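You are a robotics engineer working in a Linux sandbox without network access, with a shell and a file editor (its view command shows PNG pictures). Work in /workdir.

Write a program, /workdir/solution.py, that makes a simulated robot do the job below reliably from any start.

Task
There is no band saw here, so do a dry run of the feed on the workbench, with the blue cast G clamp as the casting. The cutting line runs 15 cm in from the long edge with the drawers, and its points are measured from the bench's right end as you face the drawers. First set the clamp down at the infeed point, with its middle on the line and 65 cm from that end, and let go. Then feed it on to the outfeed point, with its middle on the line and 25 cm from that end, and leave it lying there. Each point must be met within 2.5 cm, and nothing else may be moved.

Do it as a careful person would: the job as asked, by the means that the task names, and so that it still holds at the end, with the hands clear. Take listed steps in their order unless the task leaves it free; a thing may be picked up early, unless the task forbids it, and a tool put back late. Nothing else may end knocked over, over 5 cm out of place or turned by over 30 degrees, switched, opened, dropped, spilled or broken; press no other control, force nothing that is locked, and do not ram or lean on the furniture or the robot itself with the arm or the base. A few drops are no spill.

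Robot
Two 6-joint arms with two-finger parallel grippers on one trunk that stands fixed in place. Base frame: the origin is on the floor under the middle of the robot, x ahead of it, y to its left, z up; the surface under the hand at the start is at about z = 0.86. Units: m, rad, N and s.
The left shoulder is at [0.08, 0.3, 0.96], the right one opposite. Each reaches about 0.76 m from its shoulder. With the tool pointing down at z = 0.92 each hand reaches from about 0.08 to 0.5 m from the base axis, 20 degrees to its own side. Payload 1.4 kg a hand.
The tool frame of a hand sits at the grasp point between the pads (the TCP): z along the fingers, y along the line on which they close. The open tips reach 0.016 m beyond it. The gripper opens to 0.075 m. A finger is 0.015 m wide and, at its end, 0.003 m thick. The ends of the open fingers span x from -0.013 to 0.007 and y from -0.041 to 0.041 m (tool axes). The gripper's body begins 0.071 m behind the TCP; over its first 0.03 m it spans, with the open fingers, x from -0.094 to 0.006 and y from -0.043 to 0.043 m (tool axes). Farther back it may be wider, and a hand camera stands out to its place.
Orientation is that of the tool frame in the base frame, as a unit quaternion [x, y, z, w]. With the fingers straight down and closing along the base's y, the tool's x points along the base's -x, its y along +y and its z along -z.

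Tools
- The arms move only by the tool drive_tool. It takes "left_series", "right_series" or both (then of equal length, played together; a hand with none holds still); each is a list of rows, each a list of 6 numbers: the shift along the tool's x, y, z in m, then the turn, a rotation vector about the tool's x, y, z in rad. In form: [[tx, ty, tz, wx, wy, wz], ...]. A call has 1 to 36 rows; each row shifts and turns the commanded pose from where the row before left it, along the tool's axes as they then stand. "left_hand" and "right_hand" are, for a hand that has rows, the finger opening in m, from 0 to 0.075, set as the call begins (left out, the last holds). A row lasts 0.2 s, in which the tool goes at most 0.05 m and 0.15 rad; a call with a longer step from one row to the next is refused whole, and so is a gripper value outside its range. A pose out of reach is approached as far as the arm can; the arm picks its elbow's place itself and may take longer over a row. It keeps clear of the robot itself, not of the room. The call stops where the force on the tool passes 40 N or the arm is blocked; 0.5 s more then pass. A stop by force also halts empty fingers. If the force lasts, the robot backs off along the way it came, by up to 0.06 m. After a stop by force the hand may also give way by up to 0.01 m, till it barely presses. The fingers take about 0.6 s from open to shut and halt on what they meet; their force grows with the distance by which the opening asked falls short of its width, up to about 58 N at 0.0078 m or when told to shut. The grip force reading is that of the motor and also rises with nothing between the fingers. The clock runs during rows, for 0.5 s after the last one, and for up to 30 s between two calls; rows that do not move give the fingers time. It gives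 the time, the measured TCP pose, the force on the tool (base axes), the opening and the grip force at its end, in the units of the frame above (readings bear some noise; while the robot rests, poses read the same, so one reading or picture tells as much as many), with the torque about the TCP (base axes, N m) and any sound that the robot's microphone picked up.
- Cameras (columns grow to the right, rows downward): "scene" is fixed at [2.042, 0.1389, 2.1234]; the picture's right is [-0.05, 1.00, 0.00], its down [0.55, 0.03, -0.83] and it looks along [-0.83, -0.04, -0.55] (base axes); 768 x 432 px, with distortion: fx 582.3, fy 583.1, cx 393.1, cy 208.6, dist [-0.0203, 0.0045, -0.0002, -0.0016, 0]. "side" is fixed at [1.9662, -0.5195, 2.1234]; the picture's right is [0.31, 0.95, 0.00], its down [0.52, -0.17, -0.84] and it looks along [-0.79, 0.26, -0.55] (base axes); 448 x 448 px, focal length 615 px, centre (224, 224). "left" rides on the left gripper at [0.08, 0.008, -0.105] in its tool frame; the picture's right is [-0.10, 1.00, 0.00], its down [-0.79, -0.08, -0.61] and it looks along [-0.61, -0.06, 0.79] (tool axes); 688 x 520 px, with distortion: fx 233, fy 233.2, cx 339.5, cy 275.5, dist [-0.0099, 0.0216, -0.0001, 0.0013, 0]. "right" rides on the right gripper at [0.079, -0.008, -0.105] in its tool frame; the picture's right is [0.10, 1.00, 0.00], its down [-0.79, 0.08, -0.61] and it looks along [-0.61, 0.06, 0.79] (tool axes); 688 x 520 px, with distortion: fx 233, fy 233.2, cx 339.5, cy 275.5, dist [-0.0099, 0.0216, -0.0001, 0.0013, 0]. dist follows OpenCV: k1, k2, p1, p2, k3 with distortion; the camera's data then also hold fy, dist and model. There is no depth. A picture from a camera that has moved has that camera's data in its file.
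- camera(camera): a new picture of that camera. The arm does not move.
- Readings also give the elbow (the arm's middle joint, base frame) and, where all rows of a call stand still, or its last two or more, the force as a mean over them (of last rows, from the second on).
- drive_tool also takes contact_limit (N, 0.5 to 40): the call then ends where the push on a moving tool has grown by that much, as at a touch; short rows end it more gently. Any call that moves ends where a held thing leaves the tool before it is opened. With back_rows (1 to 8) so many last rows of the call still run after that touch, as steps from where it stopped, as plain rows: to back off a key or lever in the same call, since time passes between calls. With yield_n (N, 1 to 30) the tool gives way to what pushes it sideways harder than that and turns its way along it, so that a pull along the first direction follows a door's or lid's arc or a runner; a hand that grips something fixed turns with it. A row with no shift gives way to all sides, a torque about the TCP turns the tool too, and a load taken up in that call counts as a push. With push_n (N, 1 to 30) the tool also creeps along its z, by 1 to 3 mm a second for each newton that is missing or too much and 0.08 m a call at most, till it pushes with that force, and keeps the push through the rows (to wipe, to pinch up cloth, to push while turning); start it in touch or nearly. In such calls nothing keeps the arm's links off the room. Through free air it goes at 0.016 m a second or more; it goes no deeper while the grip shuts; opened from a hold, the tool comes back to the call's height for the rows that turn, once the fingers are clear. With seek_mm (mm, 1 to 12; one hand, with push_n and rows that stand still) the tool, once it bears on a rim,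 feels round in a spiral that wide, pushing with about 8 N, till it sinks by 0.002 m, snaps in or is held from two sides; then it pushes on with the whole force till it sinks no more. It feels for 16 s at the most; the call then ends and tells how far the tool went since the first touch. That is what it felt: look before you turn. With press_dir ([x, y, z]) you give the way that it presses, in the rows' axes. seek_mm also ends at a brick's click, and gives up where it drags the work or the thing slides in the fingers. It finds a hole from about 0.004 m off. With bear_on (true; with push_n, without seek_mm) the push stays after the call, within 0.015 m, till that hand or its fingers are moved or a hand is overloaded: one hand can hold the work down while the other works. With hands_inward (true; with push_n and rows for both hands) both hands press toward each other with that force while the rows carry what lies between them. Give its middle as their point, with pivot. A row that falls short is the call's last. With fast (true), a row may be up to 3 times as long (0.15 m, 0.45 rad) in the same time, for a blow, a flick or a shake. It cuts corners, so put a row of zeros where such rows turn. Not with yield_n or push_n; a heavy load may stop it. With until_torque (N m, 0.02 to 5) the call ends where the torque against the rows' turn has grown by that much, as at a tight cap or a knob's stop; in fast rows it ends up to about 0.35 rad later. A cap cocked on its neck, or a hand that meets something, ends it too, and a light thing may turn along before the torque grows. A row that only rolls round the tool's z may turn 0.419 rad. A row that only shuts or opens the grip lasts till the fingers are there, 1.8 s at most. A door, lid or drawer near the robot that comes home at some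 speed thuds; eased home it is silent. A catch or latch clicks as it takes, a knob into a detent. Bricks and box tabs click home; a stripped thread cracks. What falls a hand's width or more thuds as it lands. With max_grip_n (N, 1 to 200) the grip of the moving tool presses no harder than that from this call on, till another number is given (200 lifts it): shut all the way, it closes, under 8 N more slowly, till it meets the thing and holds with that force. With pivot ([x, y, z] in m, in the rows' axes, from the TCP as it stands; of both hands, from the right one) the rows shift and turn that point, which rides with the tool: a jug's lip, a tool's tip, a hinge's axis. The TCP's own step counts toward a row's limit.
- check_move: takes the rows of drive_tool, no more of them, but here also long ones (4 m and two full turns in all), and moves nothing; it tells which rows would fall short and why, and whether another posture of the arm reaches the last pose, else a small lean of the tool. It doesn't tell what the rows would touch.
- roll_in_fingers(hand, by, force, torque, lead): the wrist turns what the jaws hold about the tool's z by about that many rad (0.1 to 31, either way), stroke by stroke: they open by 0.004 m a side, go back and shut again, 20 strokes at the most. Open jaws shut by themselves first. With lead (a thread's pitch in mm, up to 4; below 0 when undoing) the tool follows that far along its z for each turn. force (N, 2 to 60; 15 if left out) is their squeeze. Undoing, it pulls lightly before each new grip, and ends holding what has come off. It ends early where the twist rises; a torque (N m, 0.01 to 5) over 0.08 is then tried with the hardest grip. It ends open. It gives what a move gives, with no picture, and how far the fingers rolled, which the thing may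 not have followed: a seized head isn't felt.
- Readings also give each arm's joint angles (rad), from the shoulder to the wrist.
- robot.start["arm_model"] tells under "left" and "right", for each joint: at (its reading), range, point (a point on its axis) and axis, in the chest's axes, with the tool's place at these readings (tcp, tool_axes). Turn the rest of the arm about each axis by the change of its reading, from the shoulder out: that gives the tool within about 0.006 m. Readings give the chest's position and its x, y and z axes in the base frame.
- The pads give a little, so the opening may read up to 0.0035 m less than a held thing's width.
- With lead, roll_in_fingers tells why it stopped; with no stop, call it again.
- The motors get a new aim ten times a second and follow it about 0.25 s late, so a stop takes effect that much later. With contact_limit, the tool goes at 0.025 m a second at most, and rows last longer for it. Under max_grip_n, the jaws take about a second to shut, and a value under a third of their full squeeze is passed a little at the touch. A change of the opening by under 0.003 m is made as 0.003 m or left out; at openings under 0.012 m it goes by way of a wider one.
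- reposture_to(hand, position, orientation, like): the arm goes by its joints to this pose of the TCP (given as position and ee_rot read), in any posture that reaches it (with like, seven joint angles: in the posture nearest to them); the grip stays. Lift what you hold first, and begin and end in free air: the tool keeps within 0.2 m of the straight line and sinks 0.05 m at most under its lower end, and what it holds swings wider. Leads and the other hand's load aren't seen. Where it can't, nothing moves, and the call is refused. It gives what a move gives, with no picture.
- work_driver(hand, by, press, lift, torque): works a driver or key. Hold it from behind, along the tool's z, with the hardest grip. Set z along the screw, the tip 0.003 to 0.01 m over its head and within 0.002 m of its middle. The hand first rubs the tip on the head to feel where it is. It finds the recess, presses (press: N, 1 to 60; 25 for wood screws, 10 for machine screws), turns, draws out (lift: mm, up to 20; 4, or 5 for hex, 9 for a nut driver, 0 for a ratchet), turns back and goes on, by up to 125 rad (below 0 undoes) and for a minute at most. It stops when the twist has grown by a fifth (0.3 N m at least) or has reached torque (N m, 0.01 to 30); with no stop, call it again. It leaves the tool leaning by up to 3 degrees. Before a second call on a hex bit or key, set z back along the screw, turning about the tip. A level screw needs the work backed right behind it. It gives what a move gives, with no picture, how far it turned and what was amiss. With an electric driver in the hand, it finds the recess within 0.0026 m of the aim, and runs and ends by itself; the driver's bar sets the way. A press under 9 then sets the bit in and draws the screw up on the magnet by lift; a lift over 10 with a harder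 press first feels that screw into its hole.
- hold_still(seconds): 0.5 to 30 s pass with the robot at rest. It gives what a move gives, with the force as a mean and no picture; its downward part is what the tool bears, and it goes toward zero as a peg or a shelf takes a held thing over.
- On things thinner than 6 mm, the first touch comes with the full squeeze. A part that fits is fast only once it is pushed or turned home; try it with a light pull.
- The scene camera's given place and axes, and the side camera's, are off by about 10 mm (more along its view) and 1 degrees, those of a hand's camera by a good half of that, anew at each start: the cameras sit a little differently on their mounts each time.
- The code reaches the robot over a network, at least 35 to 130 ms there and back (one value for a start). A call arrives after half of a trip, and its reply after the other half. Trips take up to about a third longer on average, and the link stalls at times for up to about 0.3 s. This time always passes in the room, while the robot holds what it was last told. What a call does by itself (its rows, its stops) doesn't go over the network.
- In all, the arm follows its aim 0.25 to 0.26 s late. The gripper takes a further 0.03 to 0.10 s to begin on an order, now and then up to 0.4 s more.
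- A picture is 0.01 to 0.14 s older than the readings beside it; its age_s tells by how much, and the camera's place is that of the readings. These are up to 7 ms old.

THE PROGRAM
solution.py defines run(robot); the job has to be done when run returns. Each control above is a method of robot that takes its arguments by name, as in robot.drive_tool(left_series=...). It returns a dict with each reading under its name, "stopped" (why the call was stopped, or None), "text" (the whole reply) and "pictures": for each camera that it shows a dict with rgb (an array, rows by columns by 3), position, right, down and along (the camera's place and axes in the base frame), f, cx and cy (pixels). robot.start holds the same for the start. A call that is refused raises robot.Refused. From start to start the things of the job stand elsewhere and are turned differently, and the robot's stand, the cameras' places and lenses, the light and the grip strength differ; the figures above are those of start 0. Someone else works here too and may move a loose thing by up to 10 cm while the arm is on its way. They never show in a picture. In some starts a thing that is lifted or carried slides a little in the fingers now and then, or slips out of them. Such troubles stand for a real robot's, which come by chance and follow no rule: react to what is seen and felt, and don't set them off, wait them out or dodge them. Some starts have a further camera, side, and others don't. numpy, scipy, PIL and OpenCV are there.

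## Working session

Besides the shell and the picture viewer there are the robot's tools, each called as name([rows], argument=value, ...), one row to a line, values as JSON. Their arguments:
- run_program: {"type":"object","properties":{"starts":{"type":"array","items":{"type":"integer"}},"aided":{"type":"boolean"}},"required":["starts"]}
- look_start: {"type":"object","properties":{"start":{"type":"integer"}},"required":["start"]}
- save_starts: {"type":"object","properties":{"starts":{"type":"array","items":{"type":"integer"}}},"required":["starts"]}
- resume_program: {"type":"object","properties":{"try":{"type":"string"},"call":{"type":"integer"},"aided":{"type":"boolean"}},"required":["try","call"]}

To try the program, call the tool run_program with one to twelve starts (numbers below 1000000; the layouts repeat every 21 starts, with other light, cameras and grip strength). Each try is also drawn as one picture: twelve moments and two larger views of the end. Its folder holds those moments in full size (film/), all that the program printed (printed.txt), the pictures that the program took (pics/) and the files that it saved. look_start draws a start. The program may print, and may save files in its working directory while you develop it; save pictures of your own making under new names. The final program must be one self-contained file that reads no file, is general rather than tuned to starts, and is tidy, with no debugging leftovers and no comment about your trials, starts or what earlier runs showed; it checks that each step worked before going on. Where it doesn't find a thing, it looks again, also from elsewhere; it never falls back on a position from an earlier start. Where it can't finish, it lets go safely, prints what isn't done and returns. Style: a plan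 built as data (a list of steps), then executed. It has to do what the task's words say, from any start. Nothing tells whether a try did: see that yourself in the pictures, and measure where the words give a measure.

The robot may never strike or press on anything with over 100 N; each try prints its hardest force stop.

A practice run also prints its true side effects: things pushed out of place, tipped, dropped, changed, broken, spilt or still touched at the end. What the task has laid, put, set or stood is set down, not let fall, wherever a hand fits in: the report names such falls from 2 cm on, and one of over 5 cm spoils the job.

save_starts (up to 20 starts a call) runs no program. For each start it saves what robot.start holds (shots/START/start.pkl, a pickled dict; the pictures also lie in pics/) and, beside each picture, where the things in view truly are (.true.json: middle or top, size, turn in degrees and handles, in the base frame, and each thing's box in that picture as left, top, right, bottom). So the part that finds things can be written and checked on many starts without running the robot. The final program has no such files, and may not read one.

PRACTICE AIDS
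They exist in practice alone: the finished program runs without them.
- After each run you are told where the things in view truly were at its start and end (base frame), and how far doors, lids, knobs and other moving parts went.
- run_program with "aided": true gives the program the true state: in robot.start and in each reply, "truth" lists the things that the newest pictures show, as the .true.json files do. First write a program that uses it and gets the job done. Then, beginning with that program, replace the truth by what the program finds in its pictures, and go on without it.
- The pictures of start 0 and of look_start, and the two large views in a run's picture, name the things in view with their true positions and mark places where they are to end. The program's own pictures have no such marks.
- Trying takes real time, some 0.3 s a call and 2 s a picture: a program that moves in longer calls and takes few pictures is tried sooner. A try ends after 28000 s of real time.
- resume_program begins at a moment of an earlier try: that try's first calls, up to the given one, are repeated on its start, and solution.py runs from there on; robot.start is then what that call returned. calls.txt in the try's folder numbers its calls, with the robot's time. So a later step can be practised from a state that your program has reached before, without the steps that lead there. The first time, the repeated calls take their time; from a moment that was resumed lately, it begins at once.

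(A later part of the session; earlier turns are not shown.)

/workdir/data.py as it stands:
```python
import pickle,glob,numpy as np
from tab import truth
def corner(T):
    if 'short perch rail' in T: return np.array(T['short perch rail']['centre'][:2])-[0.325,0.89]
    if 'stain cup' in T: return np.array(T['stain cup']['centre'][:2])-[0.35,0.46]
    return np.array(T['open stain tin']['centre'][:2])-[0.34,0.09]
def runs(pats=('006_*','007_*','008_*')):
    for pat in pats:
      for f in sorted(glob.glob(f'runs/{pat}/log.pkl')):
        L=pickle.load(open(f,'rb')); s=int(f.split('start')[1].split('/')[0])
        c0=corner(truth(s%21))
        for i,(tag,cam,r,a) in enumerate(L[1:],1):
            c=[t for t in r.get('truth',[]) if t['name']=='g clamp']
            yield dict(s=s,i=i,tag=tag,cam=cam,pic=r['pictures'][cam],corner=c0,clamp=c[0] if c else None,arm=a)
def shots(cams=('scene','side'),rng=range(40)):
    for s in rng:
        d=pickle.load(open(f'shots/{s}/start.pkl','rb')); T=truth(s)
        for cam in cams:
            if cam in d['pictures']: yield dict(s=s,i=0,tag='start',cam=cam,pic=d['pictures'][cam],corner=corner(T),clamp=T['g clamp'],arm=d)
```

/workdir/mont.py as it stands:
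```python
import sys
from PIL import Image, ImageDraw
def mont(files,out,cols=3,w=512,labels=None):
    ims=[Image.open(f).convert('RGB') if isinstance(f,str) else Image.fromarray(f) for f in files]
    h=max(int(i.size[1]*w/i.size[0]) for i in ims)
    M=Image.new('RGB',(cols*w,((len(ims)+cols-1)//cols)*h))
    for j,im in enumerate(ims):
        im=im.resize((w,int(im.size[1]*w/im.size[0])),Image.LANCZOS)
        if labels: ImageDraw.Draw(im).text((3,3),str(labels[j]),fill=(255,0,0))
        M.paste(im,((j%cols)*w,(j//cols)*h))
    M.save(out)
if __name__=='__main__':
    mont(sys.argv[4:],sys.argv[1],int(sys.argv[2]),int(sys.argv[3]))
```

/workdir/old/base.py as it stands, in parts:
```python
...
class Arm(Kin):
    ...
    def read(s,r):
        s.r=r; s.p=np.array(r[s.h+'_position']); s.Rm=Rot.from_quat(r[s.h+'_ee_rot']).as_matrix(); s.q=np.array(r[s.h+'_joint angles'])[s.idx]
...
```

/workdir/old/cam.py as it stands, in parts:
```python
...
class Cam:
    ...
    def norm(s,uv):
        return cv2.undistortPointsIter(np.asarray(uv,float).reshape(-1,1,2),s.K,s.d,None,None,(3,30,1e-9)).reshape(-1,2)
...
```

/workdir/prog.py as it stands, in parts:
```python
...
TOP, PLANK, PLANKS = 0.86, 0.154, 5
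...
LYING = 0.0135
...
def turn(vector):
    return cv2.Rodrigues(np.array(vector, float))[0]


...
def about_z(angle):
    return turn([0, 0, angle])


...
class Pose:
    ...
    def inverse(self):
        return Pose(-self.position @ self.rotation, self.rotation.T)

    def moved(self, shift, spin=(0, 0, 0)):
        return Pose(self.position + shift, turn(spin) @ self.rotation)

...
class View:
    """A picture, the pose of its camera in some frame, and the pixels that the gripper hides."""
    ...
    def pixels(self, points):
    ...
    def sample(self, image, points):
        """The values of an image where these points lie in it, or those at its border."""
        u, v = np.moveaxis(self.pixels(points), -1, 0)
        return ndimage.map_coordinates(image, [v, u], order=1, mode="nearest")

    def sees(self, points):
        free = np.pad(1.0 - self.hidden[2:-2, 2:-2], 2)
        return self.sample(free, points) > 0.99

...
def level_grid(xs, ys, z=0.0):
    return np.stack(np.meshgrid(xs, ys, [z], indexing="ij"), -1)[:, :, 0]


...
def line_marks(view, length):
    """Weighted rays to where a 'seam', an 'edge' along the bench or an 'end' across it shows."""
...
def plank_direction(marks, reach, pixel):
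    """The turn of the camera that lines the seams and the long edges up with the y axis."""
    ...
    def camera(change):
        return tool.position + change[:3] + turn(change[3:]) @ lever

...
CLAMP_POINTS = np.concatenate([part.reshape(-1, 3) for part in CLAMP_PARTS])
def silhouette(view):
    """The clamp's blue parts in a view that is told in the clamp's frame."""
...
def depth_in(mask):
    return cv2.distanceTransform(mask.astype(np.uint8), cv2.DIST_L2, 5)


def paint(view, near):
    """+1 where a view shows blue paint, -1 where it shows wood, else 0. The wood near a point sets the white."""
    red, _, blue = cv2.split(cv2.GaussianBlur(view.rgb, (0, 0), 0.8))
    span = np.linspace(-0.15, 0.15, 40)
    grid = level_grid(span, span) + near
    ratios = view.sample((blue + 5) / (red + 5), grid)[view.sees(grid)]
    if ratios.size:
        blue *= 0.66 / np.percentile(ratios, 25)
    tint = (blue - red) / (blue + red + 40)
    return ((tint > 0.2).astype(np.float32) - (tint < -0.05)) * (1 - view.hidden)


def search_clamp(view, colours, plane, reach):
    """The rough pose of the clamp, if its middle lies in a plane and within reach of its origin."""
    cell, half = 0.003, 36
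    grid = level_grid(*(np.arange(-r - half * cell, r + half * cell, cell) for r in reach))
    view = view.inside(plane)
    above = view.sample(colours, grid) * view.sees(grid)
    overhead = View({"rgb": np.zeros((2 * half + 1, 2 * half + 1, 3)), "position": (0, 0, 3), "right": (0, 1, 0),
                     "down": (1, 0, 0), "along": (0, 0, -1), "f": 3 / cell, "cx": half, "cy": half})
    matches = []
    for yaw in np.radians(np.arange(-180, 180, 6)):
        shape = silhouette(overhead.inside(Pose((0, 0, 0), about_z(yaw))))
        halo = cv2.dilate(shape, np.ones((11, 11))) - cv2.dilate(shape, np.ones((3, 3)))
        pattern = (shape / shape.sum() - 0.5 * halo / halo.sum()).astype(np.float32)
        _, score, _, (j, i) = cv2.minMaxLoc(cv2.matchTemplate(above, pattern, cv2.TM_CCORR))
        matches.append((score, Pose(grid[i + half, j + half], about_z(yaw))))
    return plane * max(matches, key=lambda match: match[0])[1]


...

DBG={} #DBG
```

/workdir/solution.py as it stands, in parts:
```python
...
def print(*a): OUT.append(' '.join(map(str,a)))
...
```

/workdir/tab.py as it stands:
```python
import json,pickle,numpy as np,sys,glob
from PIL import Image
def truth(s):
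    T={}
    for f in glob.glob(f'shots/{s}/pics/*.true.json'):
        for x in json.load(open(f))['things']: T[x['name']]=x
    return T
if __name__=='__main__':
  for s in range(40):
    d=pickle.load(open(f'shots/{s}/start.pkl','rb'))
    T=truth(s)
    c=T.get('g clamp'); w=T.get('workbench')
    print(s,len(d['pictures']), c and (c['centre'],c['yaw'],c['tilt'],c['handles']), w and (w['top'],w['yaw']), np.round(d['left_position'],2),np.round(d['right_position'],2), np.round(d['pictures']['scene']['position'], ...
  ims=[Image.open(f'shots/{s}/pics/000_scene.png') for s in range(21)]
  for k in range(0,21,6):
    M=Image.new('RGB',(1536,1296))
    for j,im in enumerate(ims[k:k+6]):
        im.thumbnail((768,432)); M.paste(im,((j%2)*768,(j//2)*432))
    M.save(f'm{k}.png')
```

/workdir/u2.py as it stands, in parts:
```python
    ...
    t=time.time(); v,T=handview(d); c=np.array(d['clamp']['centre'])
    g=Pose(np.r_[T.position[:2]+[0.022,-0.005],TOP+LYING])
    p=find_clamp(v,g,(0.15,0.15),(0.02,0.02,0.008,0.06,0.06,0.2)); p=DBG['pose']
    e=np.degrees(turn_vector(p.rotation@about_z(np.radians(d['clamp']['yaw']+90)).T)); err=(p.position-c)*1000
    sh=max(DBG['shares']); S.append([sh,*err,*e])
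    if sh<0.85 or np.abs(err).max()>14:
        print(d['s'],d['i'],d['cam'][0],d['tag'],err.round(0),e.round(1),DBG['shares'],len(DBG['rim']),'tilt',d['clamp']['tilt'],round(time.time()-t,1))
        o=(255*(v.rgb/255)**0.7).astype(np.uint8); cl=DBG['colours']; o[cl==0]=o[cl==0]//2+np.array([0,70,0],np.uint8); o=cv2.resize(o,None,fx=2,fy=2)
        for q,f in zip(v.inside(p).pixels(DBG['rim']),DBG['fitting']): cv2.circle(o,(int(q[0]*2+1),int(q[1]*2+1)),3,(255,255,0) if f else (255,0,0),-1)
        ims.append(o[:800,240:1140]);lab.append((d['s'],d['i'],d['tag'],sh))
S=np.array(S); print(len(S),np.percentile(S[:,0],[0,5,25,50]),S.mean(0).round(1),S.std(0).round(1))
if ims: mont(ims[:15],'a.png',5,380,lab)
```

View /workdir/a.png

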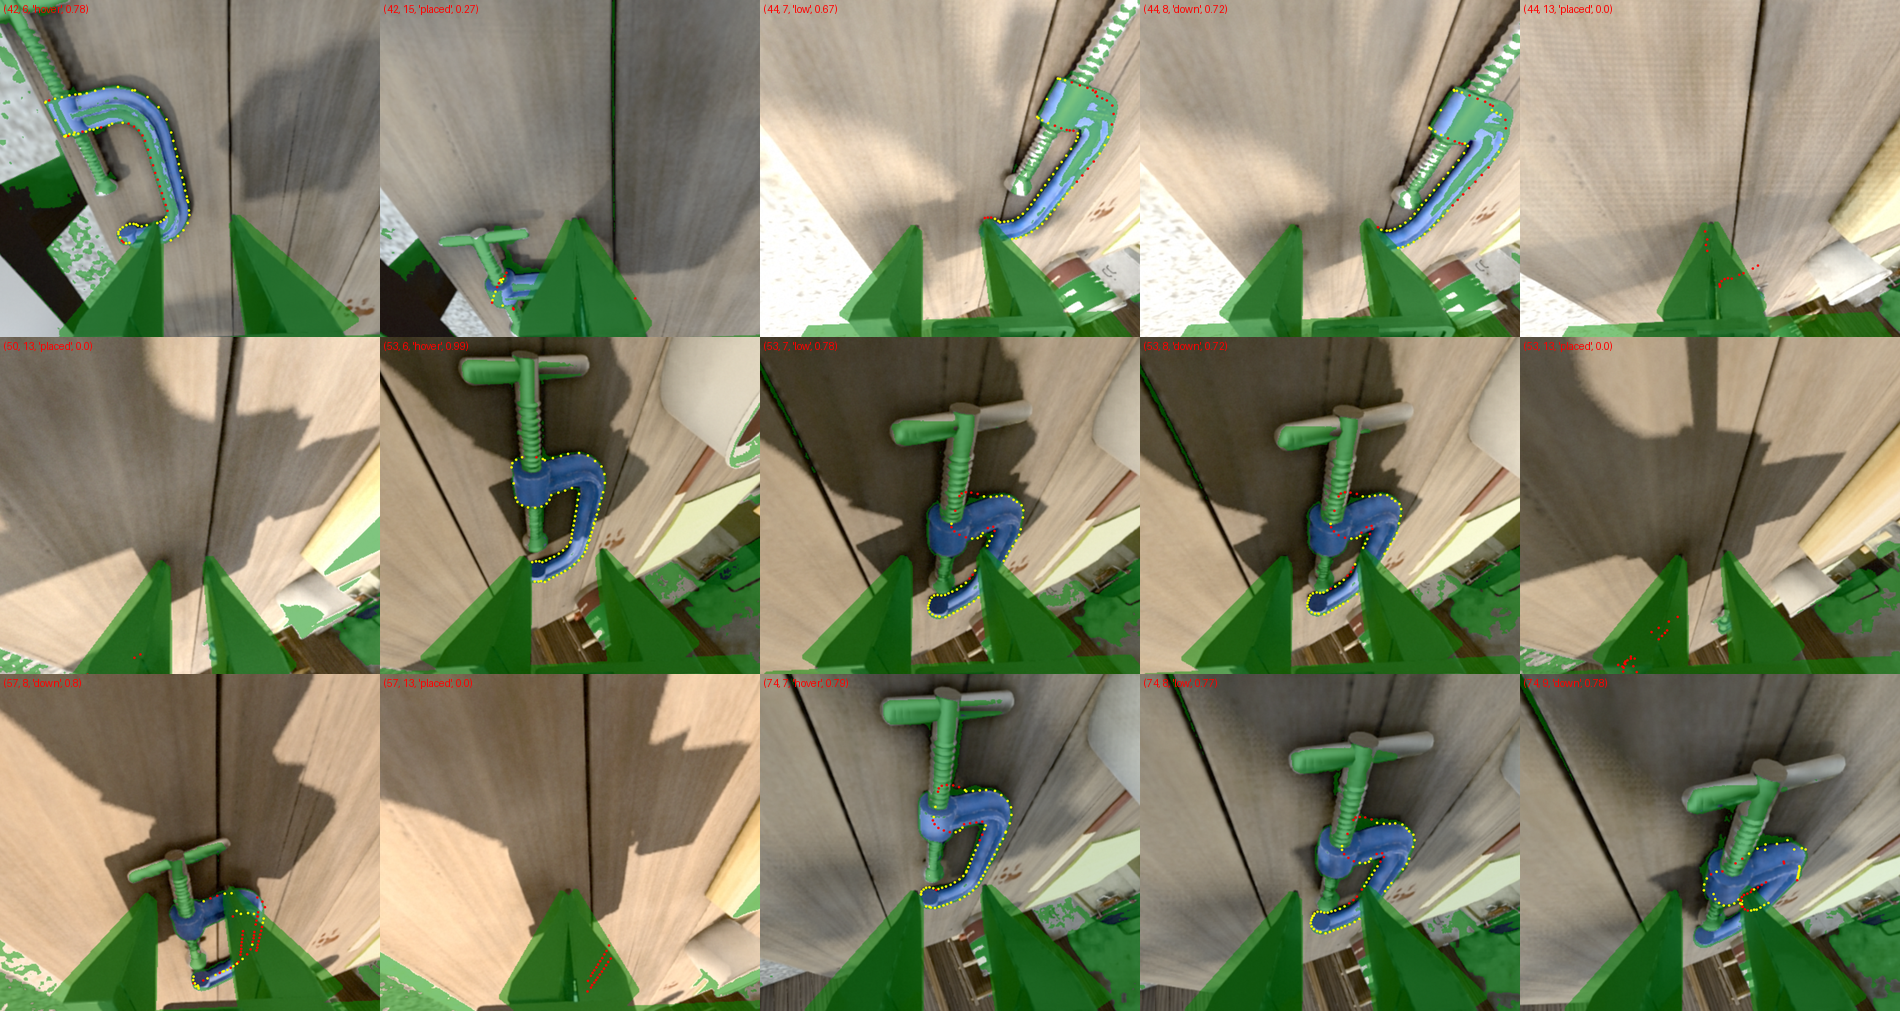

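```bash
cd /workdir; python3 - <<'EOF'
s=open('prog.py').read()
a=s.index('def search_clamp'); b=s.index('DBG={} #DBG')
s=s[:a]+'''def best_match(colours, shape):
    """How well a shape matches the paint at best, and at which column and row."""
    halo = cv2.dilate(shape, np.ones((11, 11))) - cv2.dilate(shape, np.ones((3, 3)))
    pattern = shape / max(shape.sum(), 1) - 0.5 * halo / max(halo.sum(), 1)
    _, score, _, place = cv2.minMaxLoc(cv2.matchTemplate(colours, pattern.astype(np.float32), cv2.TM_CCORR))
    return score, np.array(place)


def search_clamp(view, colours, plane, reach):
    """The rough pose of the clamp, if its middle lies in a plane and within reach of its origin."""
    cell, half = 0.003, 36
    grid = level_grid(*(np.arange(-r - half * cell, r + half * cell, cell) for r in reach))
    view = view.inside(plane)
    above = view.sample(colours, grid) * view.sees(grid)
    overhead = View({"rgb": np.zeros((2 * half + 1, 2 * half + 1, 3)), "position": (0, 0, 3), "right": (0, 1, 0),
                     "down": (1, 0, 0), "along": (0, 0, -1), "f": 3 / cell, "cx": half, "cy": half})
    matches = []
    for yaw in np.radians(np.arange(-180, 180, 6)):
        score, (j, i) = best_match(above, silhouette(overhead.inside(Pose((0, 0, 0), about_z(yaw)))))
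        matches.append((score, Pose(grid[i + half, j + half], about_z(yaw))))
    return plane * max(matches, key=lambda match: match[0])[1]


def fit_clamp(view, colours, guess, doubt):
    """Lay the clamp's outline on that of the paint. Returns how badly it fits, and the pose."""
    field = cv2.GaussianBlur(depth_in(colours < 0) - depth_in(colours > 0), (0, 0), 1)

    def local(change):
        return view.inside(guess.moved(change[:3], change[3:]))

    def misses(view, points):
        blur = 1 + 0.0007 * view.focus[0] / np.linalg.norm(points - view.camera.position, axis=1)
        return np.arcsinh(view.sample(field, points) / blur)

    slack = 40
    _, place = best_match(np.pad(colours, slack), silhouette(view.inside(guess)))
    depth = (view.camera.inverse() * guess).position[2]
    change = np.r_[view.camera.rotation[:, :2] @ (place - slack) * depth / view.focus[0], 0, 0, 0]
    for _ in range(5):
        now = local(change)
        rim = CLAMP_POINTS[now.sees(CLAMP_POINTS) & (now.sample(depth_in(silhouette(now)), CLAMP_POINTS) < 1.3)]
        change = least_squares(lambda c: np.r_[c / doubt, 0.8 * misses(local(c), rim)], change,
                               x_scale=[0.001] * 3 + [0.01] * 3, max_nfev=15).x

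    shape = silhouette(local(change))
    inside = (depth_in(shape) > 1.5) & (view.hidden == 0)
    _, patches = cv2.connectedComponents((colours > 0).astype(np.uint8))
    stray = (colours > 0) & np.isin(patches, patches[inside]) & (depth_in(shape == 0) > 2.5)
    painted = np.sum(colours[inside] > 0)
    DBG['last']=rim,painted/max(inside.sum(),1) #DBG
    if len(rim) < 40 or painted <= inside.sum() / 2:
        return np.inf, guess
    return (stray.sum() + np.sum(colours[inside] < 0)) / painted, guess.moved(change[:3], change[3:])


def find_clamp(view, guess, reach, doubt):
    """The clamp's pose in a view, or None. It is sought at the guess first, then round about."""
    colours = paint(view, guess.position)
    planes = (Pose(guess.position, turn(tilt * doubt[3] * view.camera.rotation[:, 0])) for tilt in (0, 1.5, -1.5))
    fits = []
    for start in itertools.chain([guess], (search_clamp(view, colours, plane, reach) for plane in planes)):
        fits.append(fit_clamp(view, colours, start, np.array(doubt)))
        DBG.setdefault('all',{})[len(fits)-1]=DBG['last'] #DBG
        if fits[-1][0] < 0.015:
            break
    misfit, pose = min(fits, key=lambda fit: fit[0])
    DBG['shares']=[round(float(f[0]),3) for f in fits]; DBG['pose']=pose; DBG['colours']=colours; DBG['rim'],DBG['painted']=DBG['all'][int(np.argmin(DBG['shares']))] #DBG
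    return pose if misfit < 0.06 else None

'''+s[b:]
s=s.replace("(tint > 0.2)","(tint > 0.13)")
open('prog.py','w').write(s)
s=open('u2.py').read()
s=s.replace("sh=max(DBG","sh=min(DBG").replace("sh<0.85 or","sh>0.012 or").replace("for q,f in zip(v.inside(p).pixels(DBG['rim']),DBG['fitting'])","for q in v.inside(p).pixels(DBG['rim'])").replace("(255,255,0) if f else ","")
s=s.replace("len(DBG['rim']),","len(DBG['rim']),round(DBG['painted'],2),").replace("S=np.array(S);","S=np.array(S);S=S[S[:,0]<0.06];").replace("[0,5,25,50]","[50,75,95,100]")
s=s.replace("g=Pose(np.r_[T.position[:2]+[0.022,-0.005],TOP+LYING])","g=Pose(np.r_[c[:2]+rng.normal(0,0.006,2),TOP+LYING],about_z(np.radians(d['clamp']['yaw']+90)))").replace("ims=[];","rng=np.random.default_rng(0);ims=[];")
open('u2.py','w').write(s)
EOF
python3 u2.py hover,low,down,placed,lifted; python3 u1.py C,D,E > o.txt; python3 - <<'EOF'
import re,numpy as np
sh=[];E=[]
for l in open('/workdir/o.txt'):
    b=re.search(r'\d (\[[\d., inf]+\]) err \[(.*?)\]',l)
    if b: sh.append(min(eval(b[1].replace('inf','9')))); E.append([float(x) for x in b[2].split()])
print(sorted(sh)[-10:],np.mean(E,0),np.abs(E).max(0))
EOF
```

```text
42 15 l placed [-6. -1.  0.] [0. 0. 0.] [inf, inf, inf, inf] 17 0.82 tilt 0 0.5
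44 13 l placed [-8.  9.  0.] [0. 0. 0.] [inf, inf, inf, inf] 4 0.0 tilt 0 0.4
48 8 l down [-1. -4.  7.] [-2.5  3.6 -0.3] [0.013] 69 0.92 tilt 0 0.1
48 10 l lifted [-1. -4.  7.] [-1.4  5.4 -0.4] [0.014] 62 0.91 tilt 3 0.1
48 13 l placed [ 0. -0.  5.] [-2.5  3.4 -0.2] [0.015, 0.016, 0.082, 0.015] 60 0.9 tilt 1 0.5
50 13 l placed [0. 4. 0.] [0. 0. 0.] [inf, inf, inf, inf] 0 0.0 tilt 0 0.5
53 6 l hover [  9. -13.  19.] [ 0.4  0.2 -5. ] [0.001] 90 0.95 tilt 0 0.1
53 7 l low [  5. -13.  19.] [-0.   0.1 -4.8] [0.017, 0.367, 0.368, 0.373] 70 0.9 tilt 0 0.5
53 8 l down [  4. -13.  15.] [ 0.1 -0.2 -4.5] [0.015, 0.415, 0.415, 0.368] 74 0.89 tilt 0 0.5
53 10 l lifted [  5. -14.  19.] [-0.7  0.  -4.9] [0.012] 85 0.92 tilt 0 0.1
53 13 l placed [-2.  9.  0.] [0. 0. 0.] [inf, inf, inf, inf] 7 0.0 tilt 0 0.5
57 13 l placed [-0.  1.  0.] [0. 0. 0.] [inf, inf, inf, inf] 0 0.0 tilt 0 0.4
63 26 r low [  2. -10.  -4.] [ 1.2  7.4 -0.8] [0.014] 78 0.99 tilt 0 0.1
64 12 l placed [ 0.  1. -6.] [ 0.5  6.  -0.1] [0.015] 64 0.9 tilt 1 0.1
64 20 l down [ 0. -2. -5.] [ 0.8  6.1 -0.1] [0.015, 0.015] 69 0.91 tilt 0 0.2
64 22 l placed [-1. -1. -2.] [ 0.9  4.8 -1.1] [0.019, 0.019, 0.019, 0.019] 63 0.91 tilt 1 0.5
74 7 l hover [  9. -17.  17.] [-0.  -0.3 -6.1] [0.006] 85 0.93 tilt 0 0.1
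74 8 l low [  6. -17.  18.] [-0.3 -0.4 -5.8] [0.017, 0.296, 0.336, 0.016] 73 0.9 tilt 0 0.5
74 9 l down [ 33. -41.   4.] [ 4.2 -2.5 28.4] [0.372, 0.283, 0.072, 0.1] 45 0.93 tilt 0 0.5
74 11 l lifted [ 11. -19.  22.] [ 1.7  5.2 -6.3] [inf, 0.01] 60 0.86 tilt 8 0.2
74 12 l placed [ 6. -6. 13.] [-0.6  0.4 -5.5] [0.054, 0.055, 0.179, 0.038] 60 0.85 tilt 2 0.5
74 22 l placed [  3. -19.   7.] [-2.7  1.9 -7.3] [0.001] 58 0.94 tilt 0 0.1
81 7 r hover [3. 1. 2.] [ 2.4  4.1 -1. ] [0.013] 72 0.96 tilt 0 0.1
81 11 r lifted [2. 1. 1.] [ 0.1  9.4 -2.2] [0.015, 0.014] 65 0.96 tilt 8 0.2
126 [0.003 0.006 0.015 0.038] [ 0.   1.9 -2.9  1.8 -0.1  4.7 -0.9] [0.  3.4 5.2 5.7 1.4 2.2 2.4]
[0.005, 0.005, 0.006, 0.006, 0.006, 0.008, 0.008, 0.01, 0.011, 0.012] [-0.93333333  1.8         0.15555556] [3. 6. 1.]
```

View /workdir/a.png

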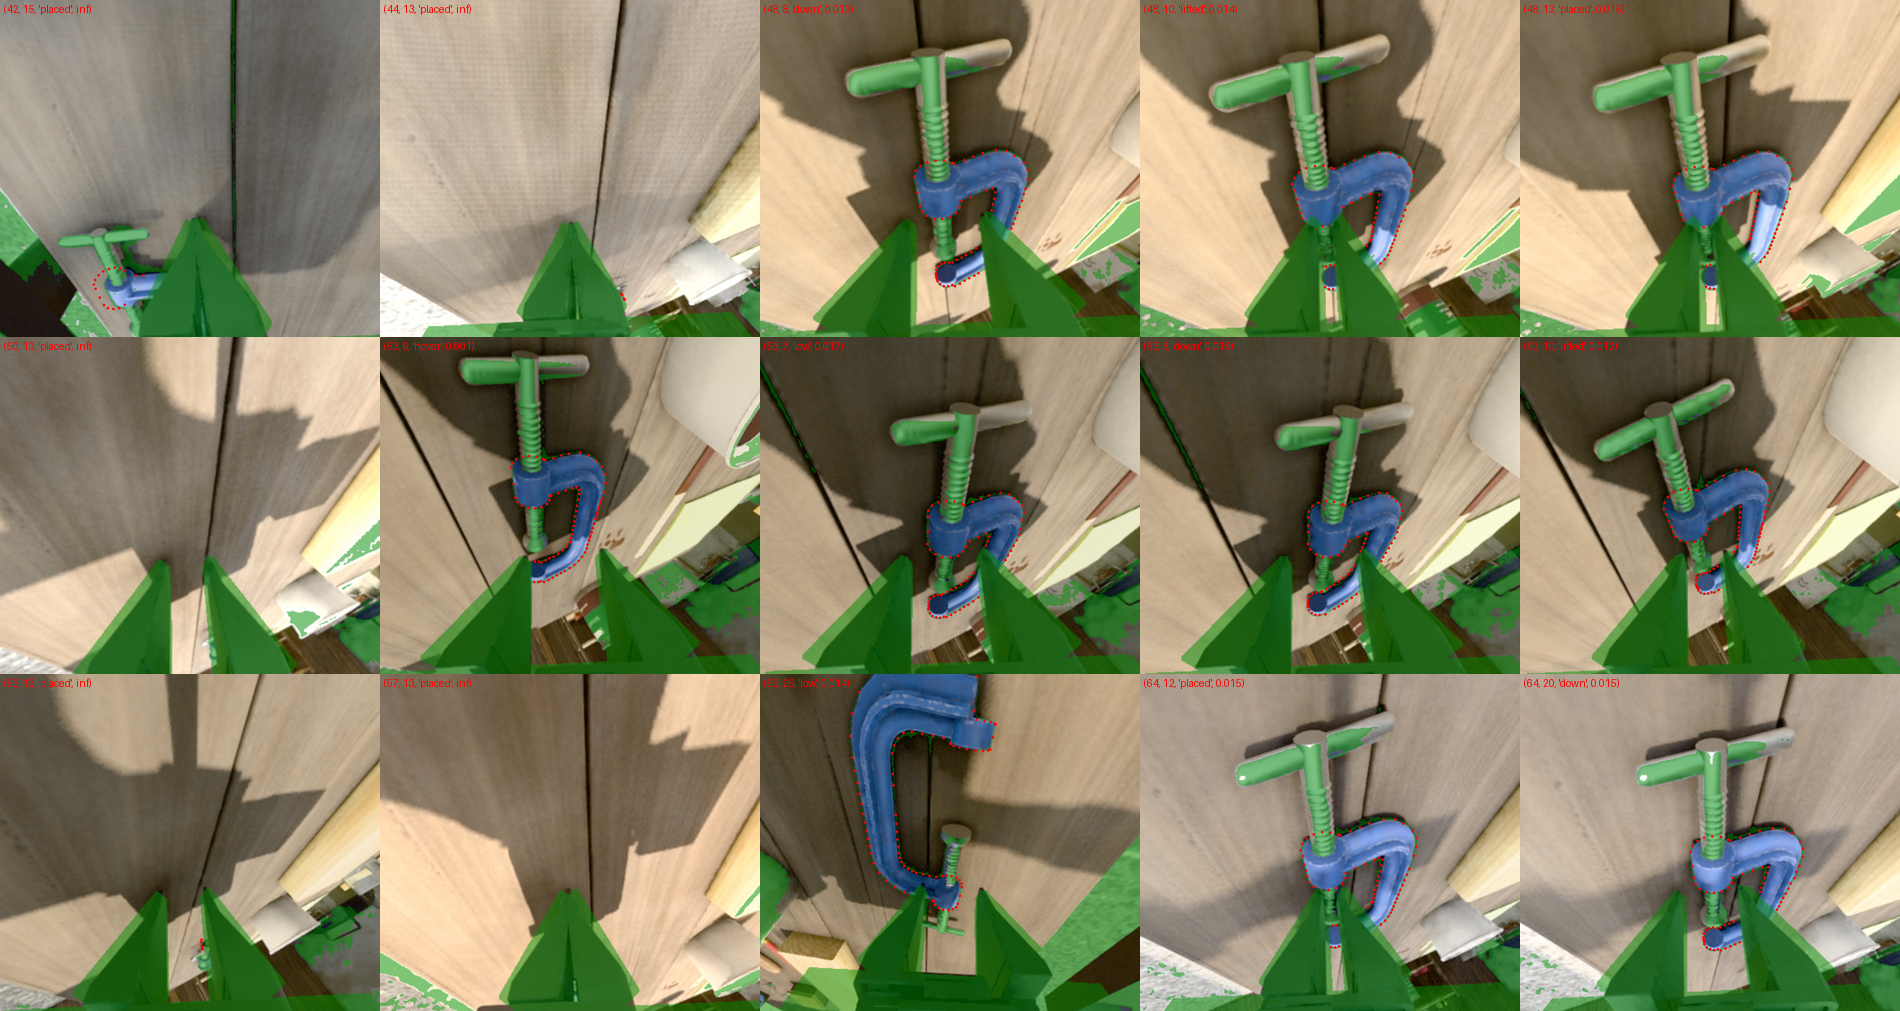

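```bash
cd /workdir; cat > u3.py <<'EOF'
from u1 import *
E=[]
for d in data.shots():
    t=time.time(); v=View(d['pic']).inside(Pose([0.355,-0.45,TOP]))
    sp=plank_direction(line_marks(v,1.6),0.15,1/v.focus[0]); E.append(np.degrees(sp))
    if np.abs(E[-1]).max()>1.5: print(d['s'],d['cam'],E[-1].round(1),round(time.time()-t,1))
E=np.array(E);print(len(E),E.mean(0),E.std(0))
EOF
python3 u3.py; python3 - <<'EOF'
import data,numpy as np
last={}
for d in data.runs():
    if d['clamp'] and d['tag'] in('pre','hover','low','down'):
        c=np.array(d['clamp']['centre'][:2]); k=d['s']
        if k in last and last[k][2] in('pre','hover','low') and d['tag']!='pre' and np.linalg.norm(c-last[k][0])>0.004: print(k,d['i'],d['tag'],(last[k][0]-d['corner']).round(3),'->',(c-d['corner']).round(3),d['clamp']['yaw']-last[k][1])
        last[k]=(c,d['clamp']['yaw'],d['tag'])
EOF
```

```text
11 scene [-1.6  0.   0.3] 0.7
80 [-0.00235002  0.         -0.03424318] [0.5354363  0.         0.50029742]
42 6 hover [0.135 0.483] -> [0.055 0.529] 4.0
44 7 low [0.108 0.372] -> [0.177 0.393] -18.0
54 6 hover [0.076 0.321] -> [0.063 0.232] 1.0
57 7 low [0.145 0.45 ] -> [0.145 0.394] 1.0
59 6 hover [0.121 0.493] -> [0.18  0.563] -10.0
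71 7 hover [0.213 0.365] -> [0.176 0.406] 0.0
81 18 hover [0.149 0.647] -> [0.169 0.583] -2.0
81 19 low [0.169 0.583] -> [0.172 0.574] 0.0
```

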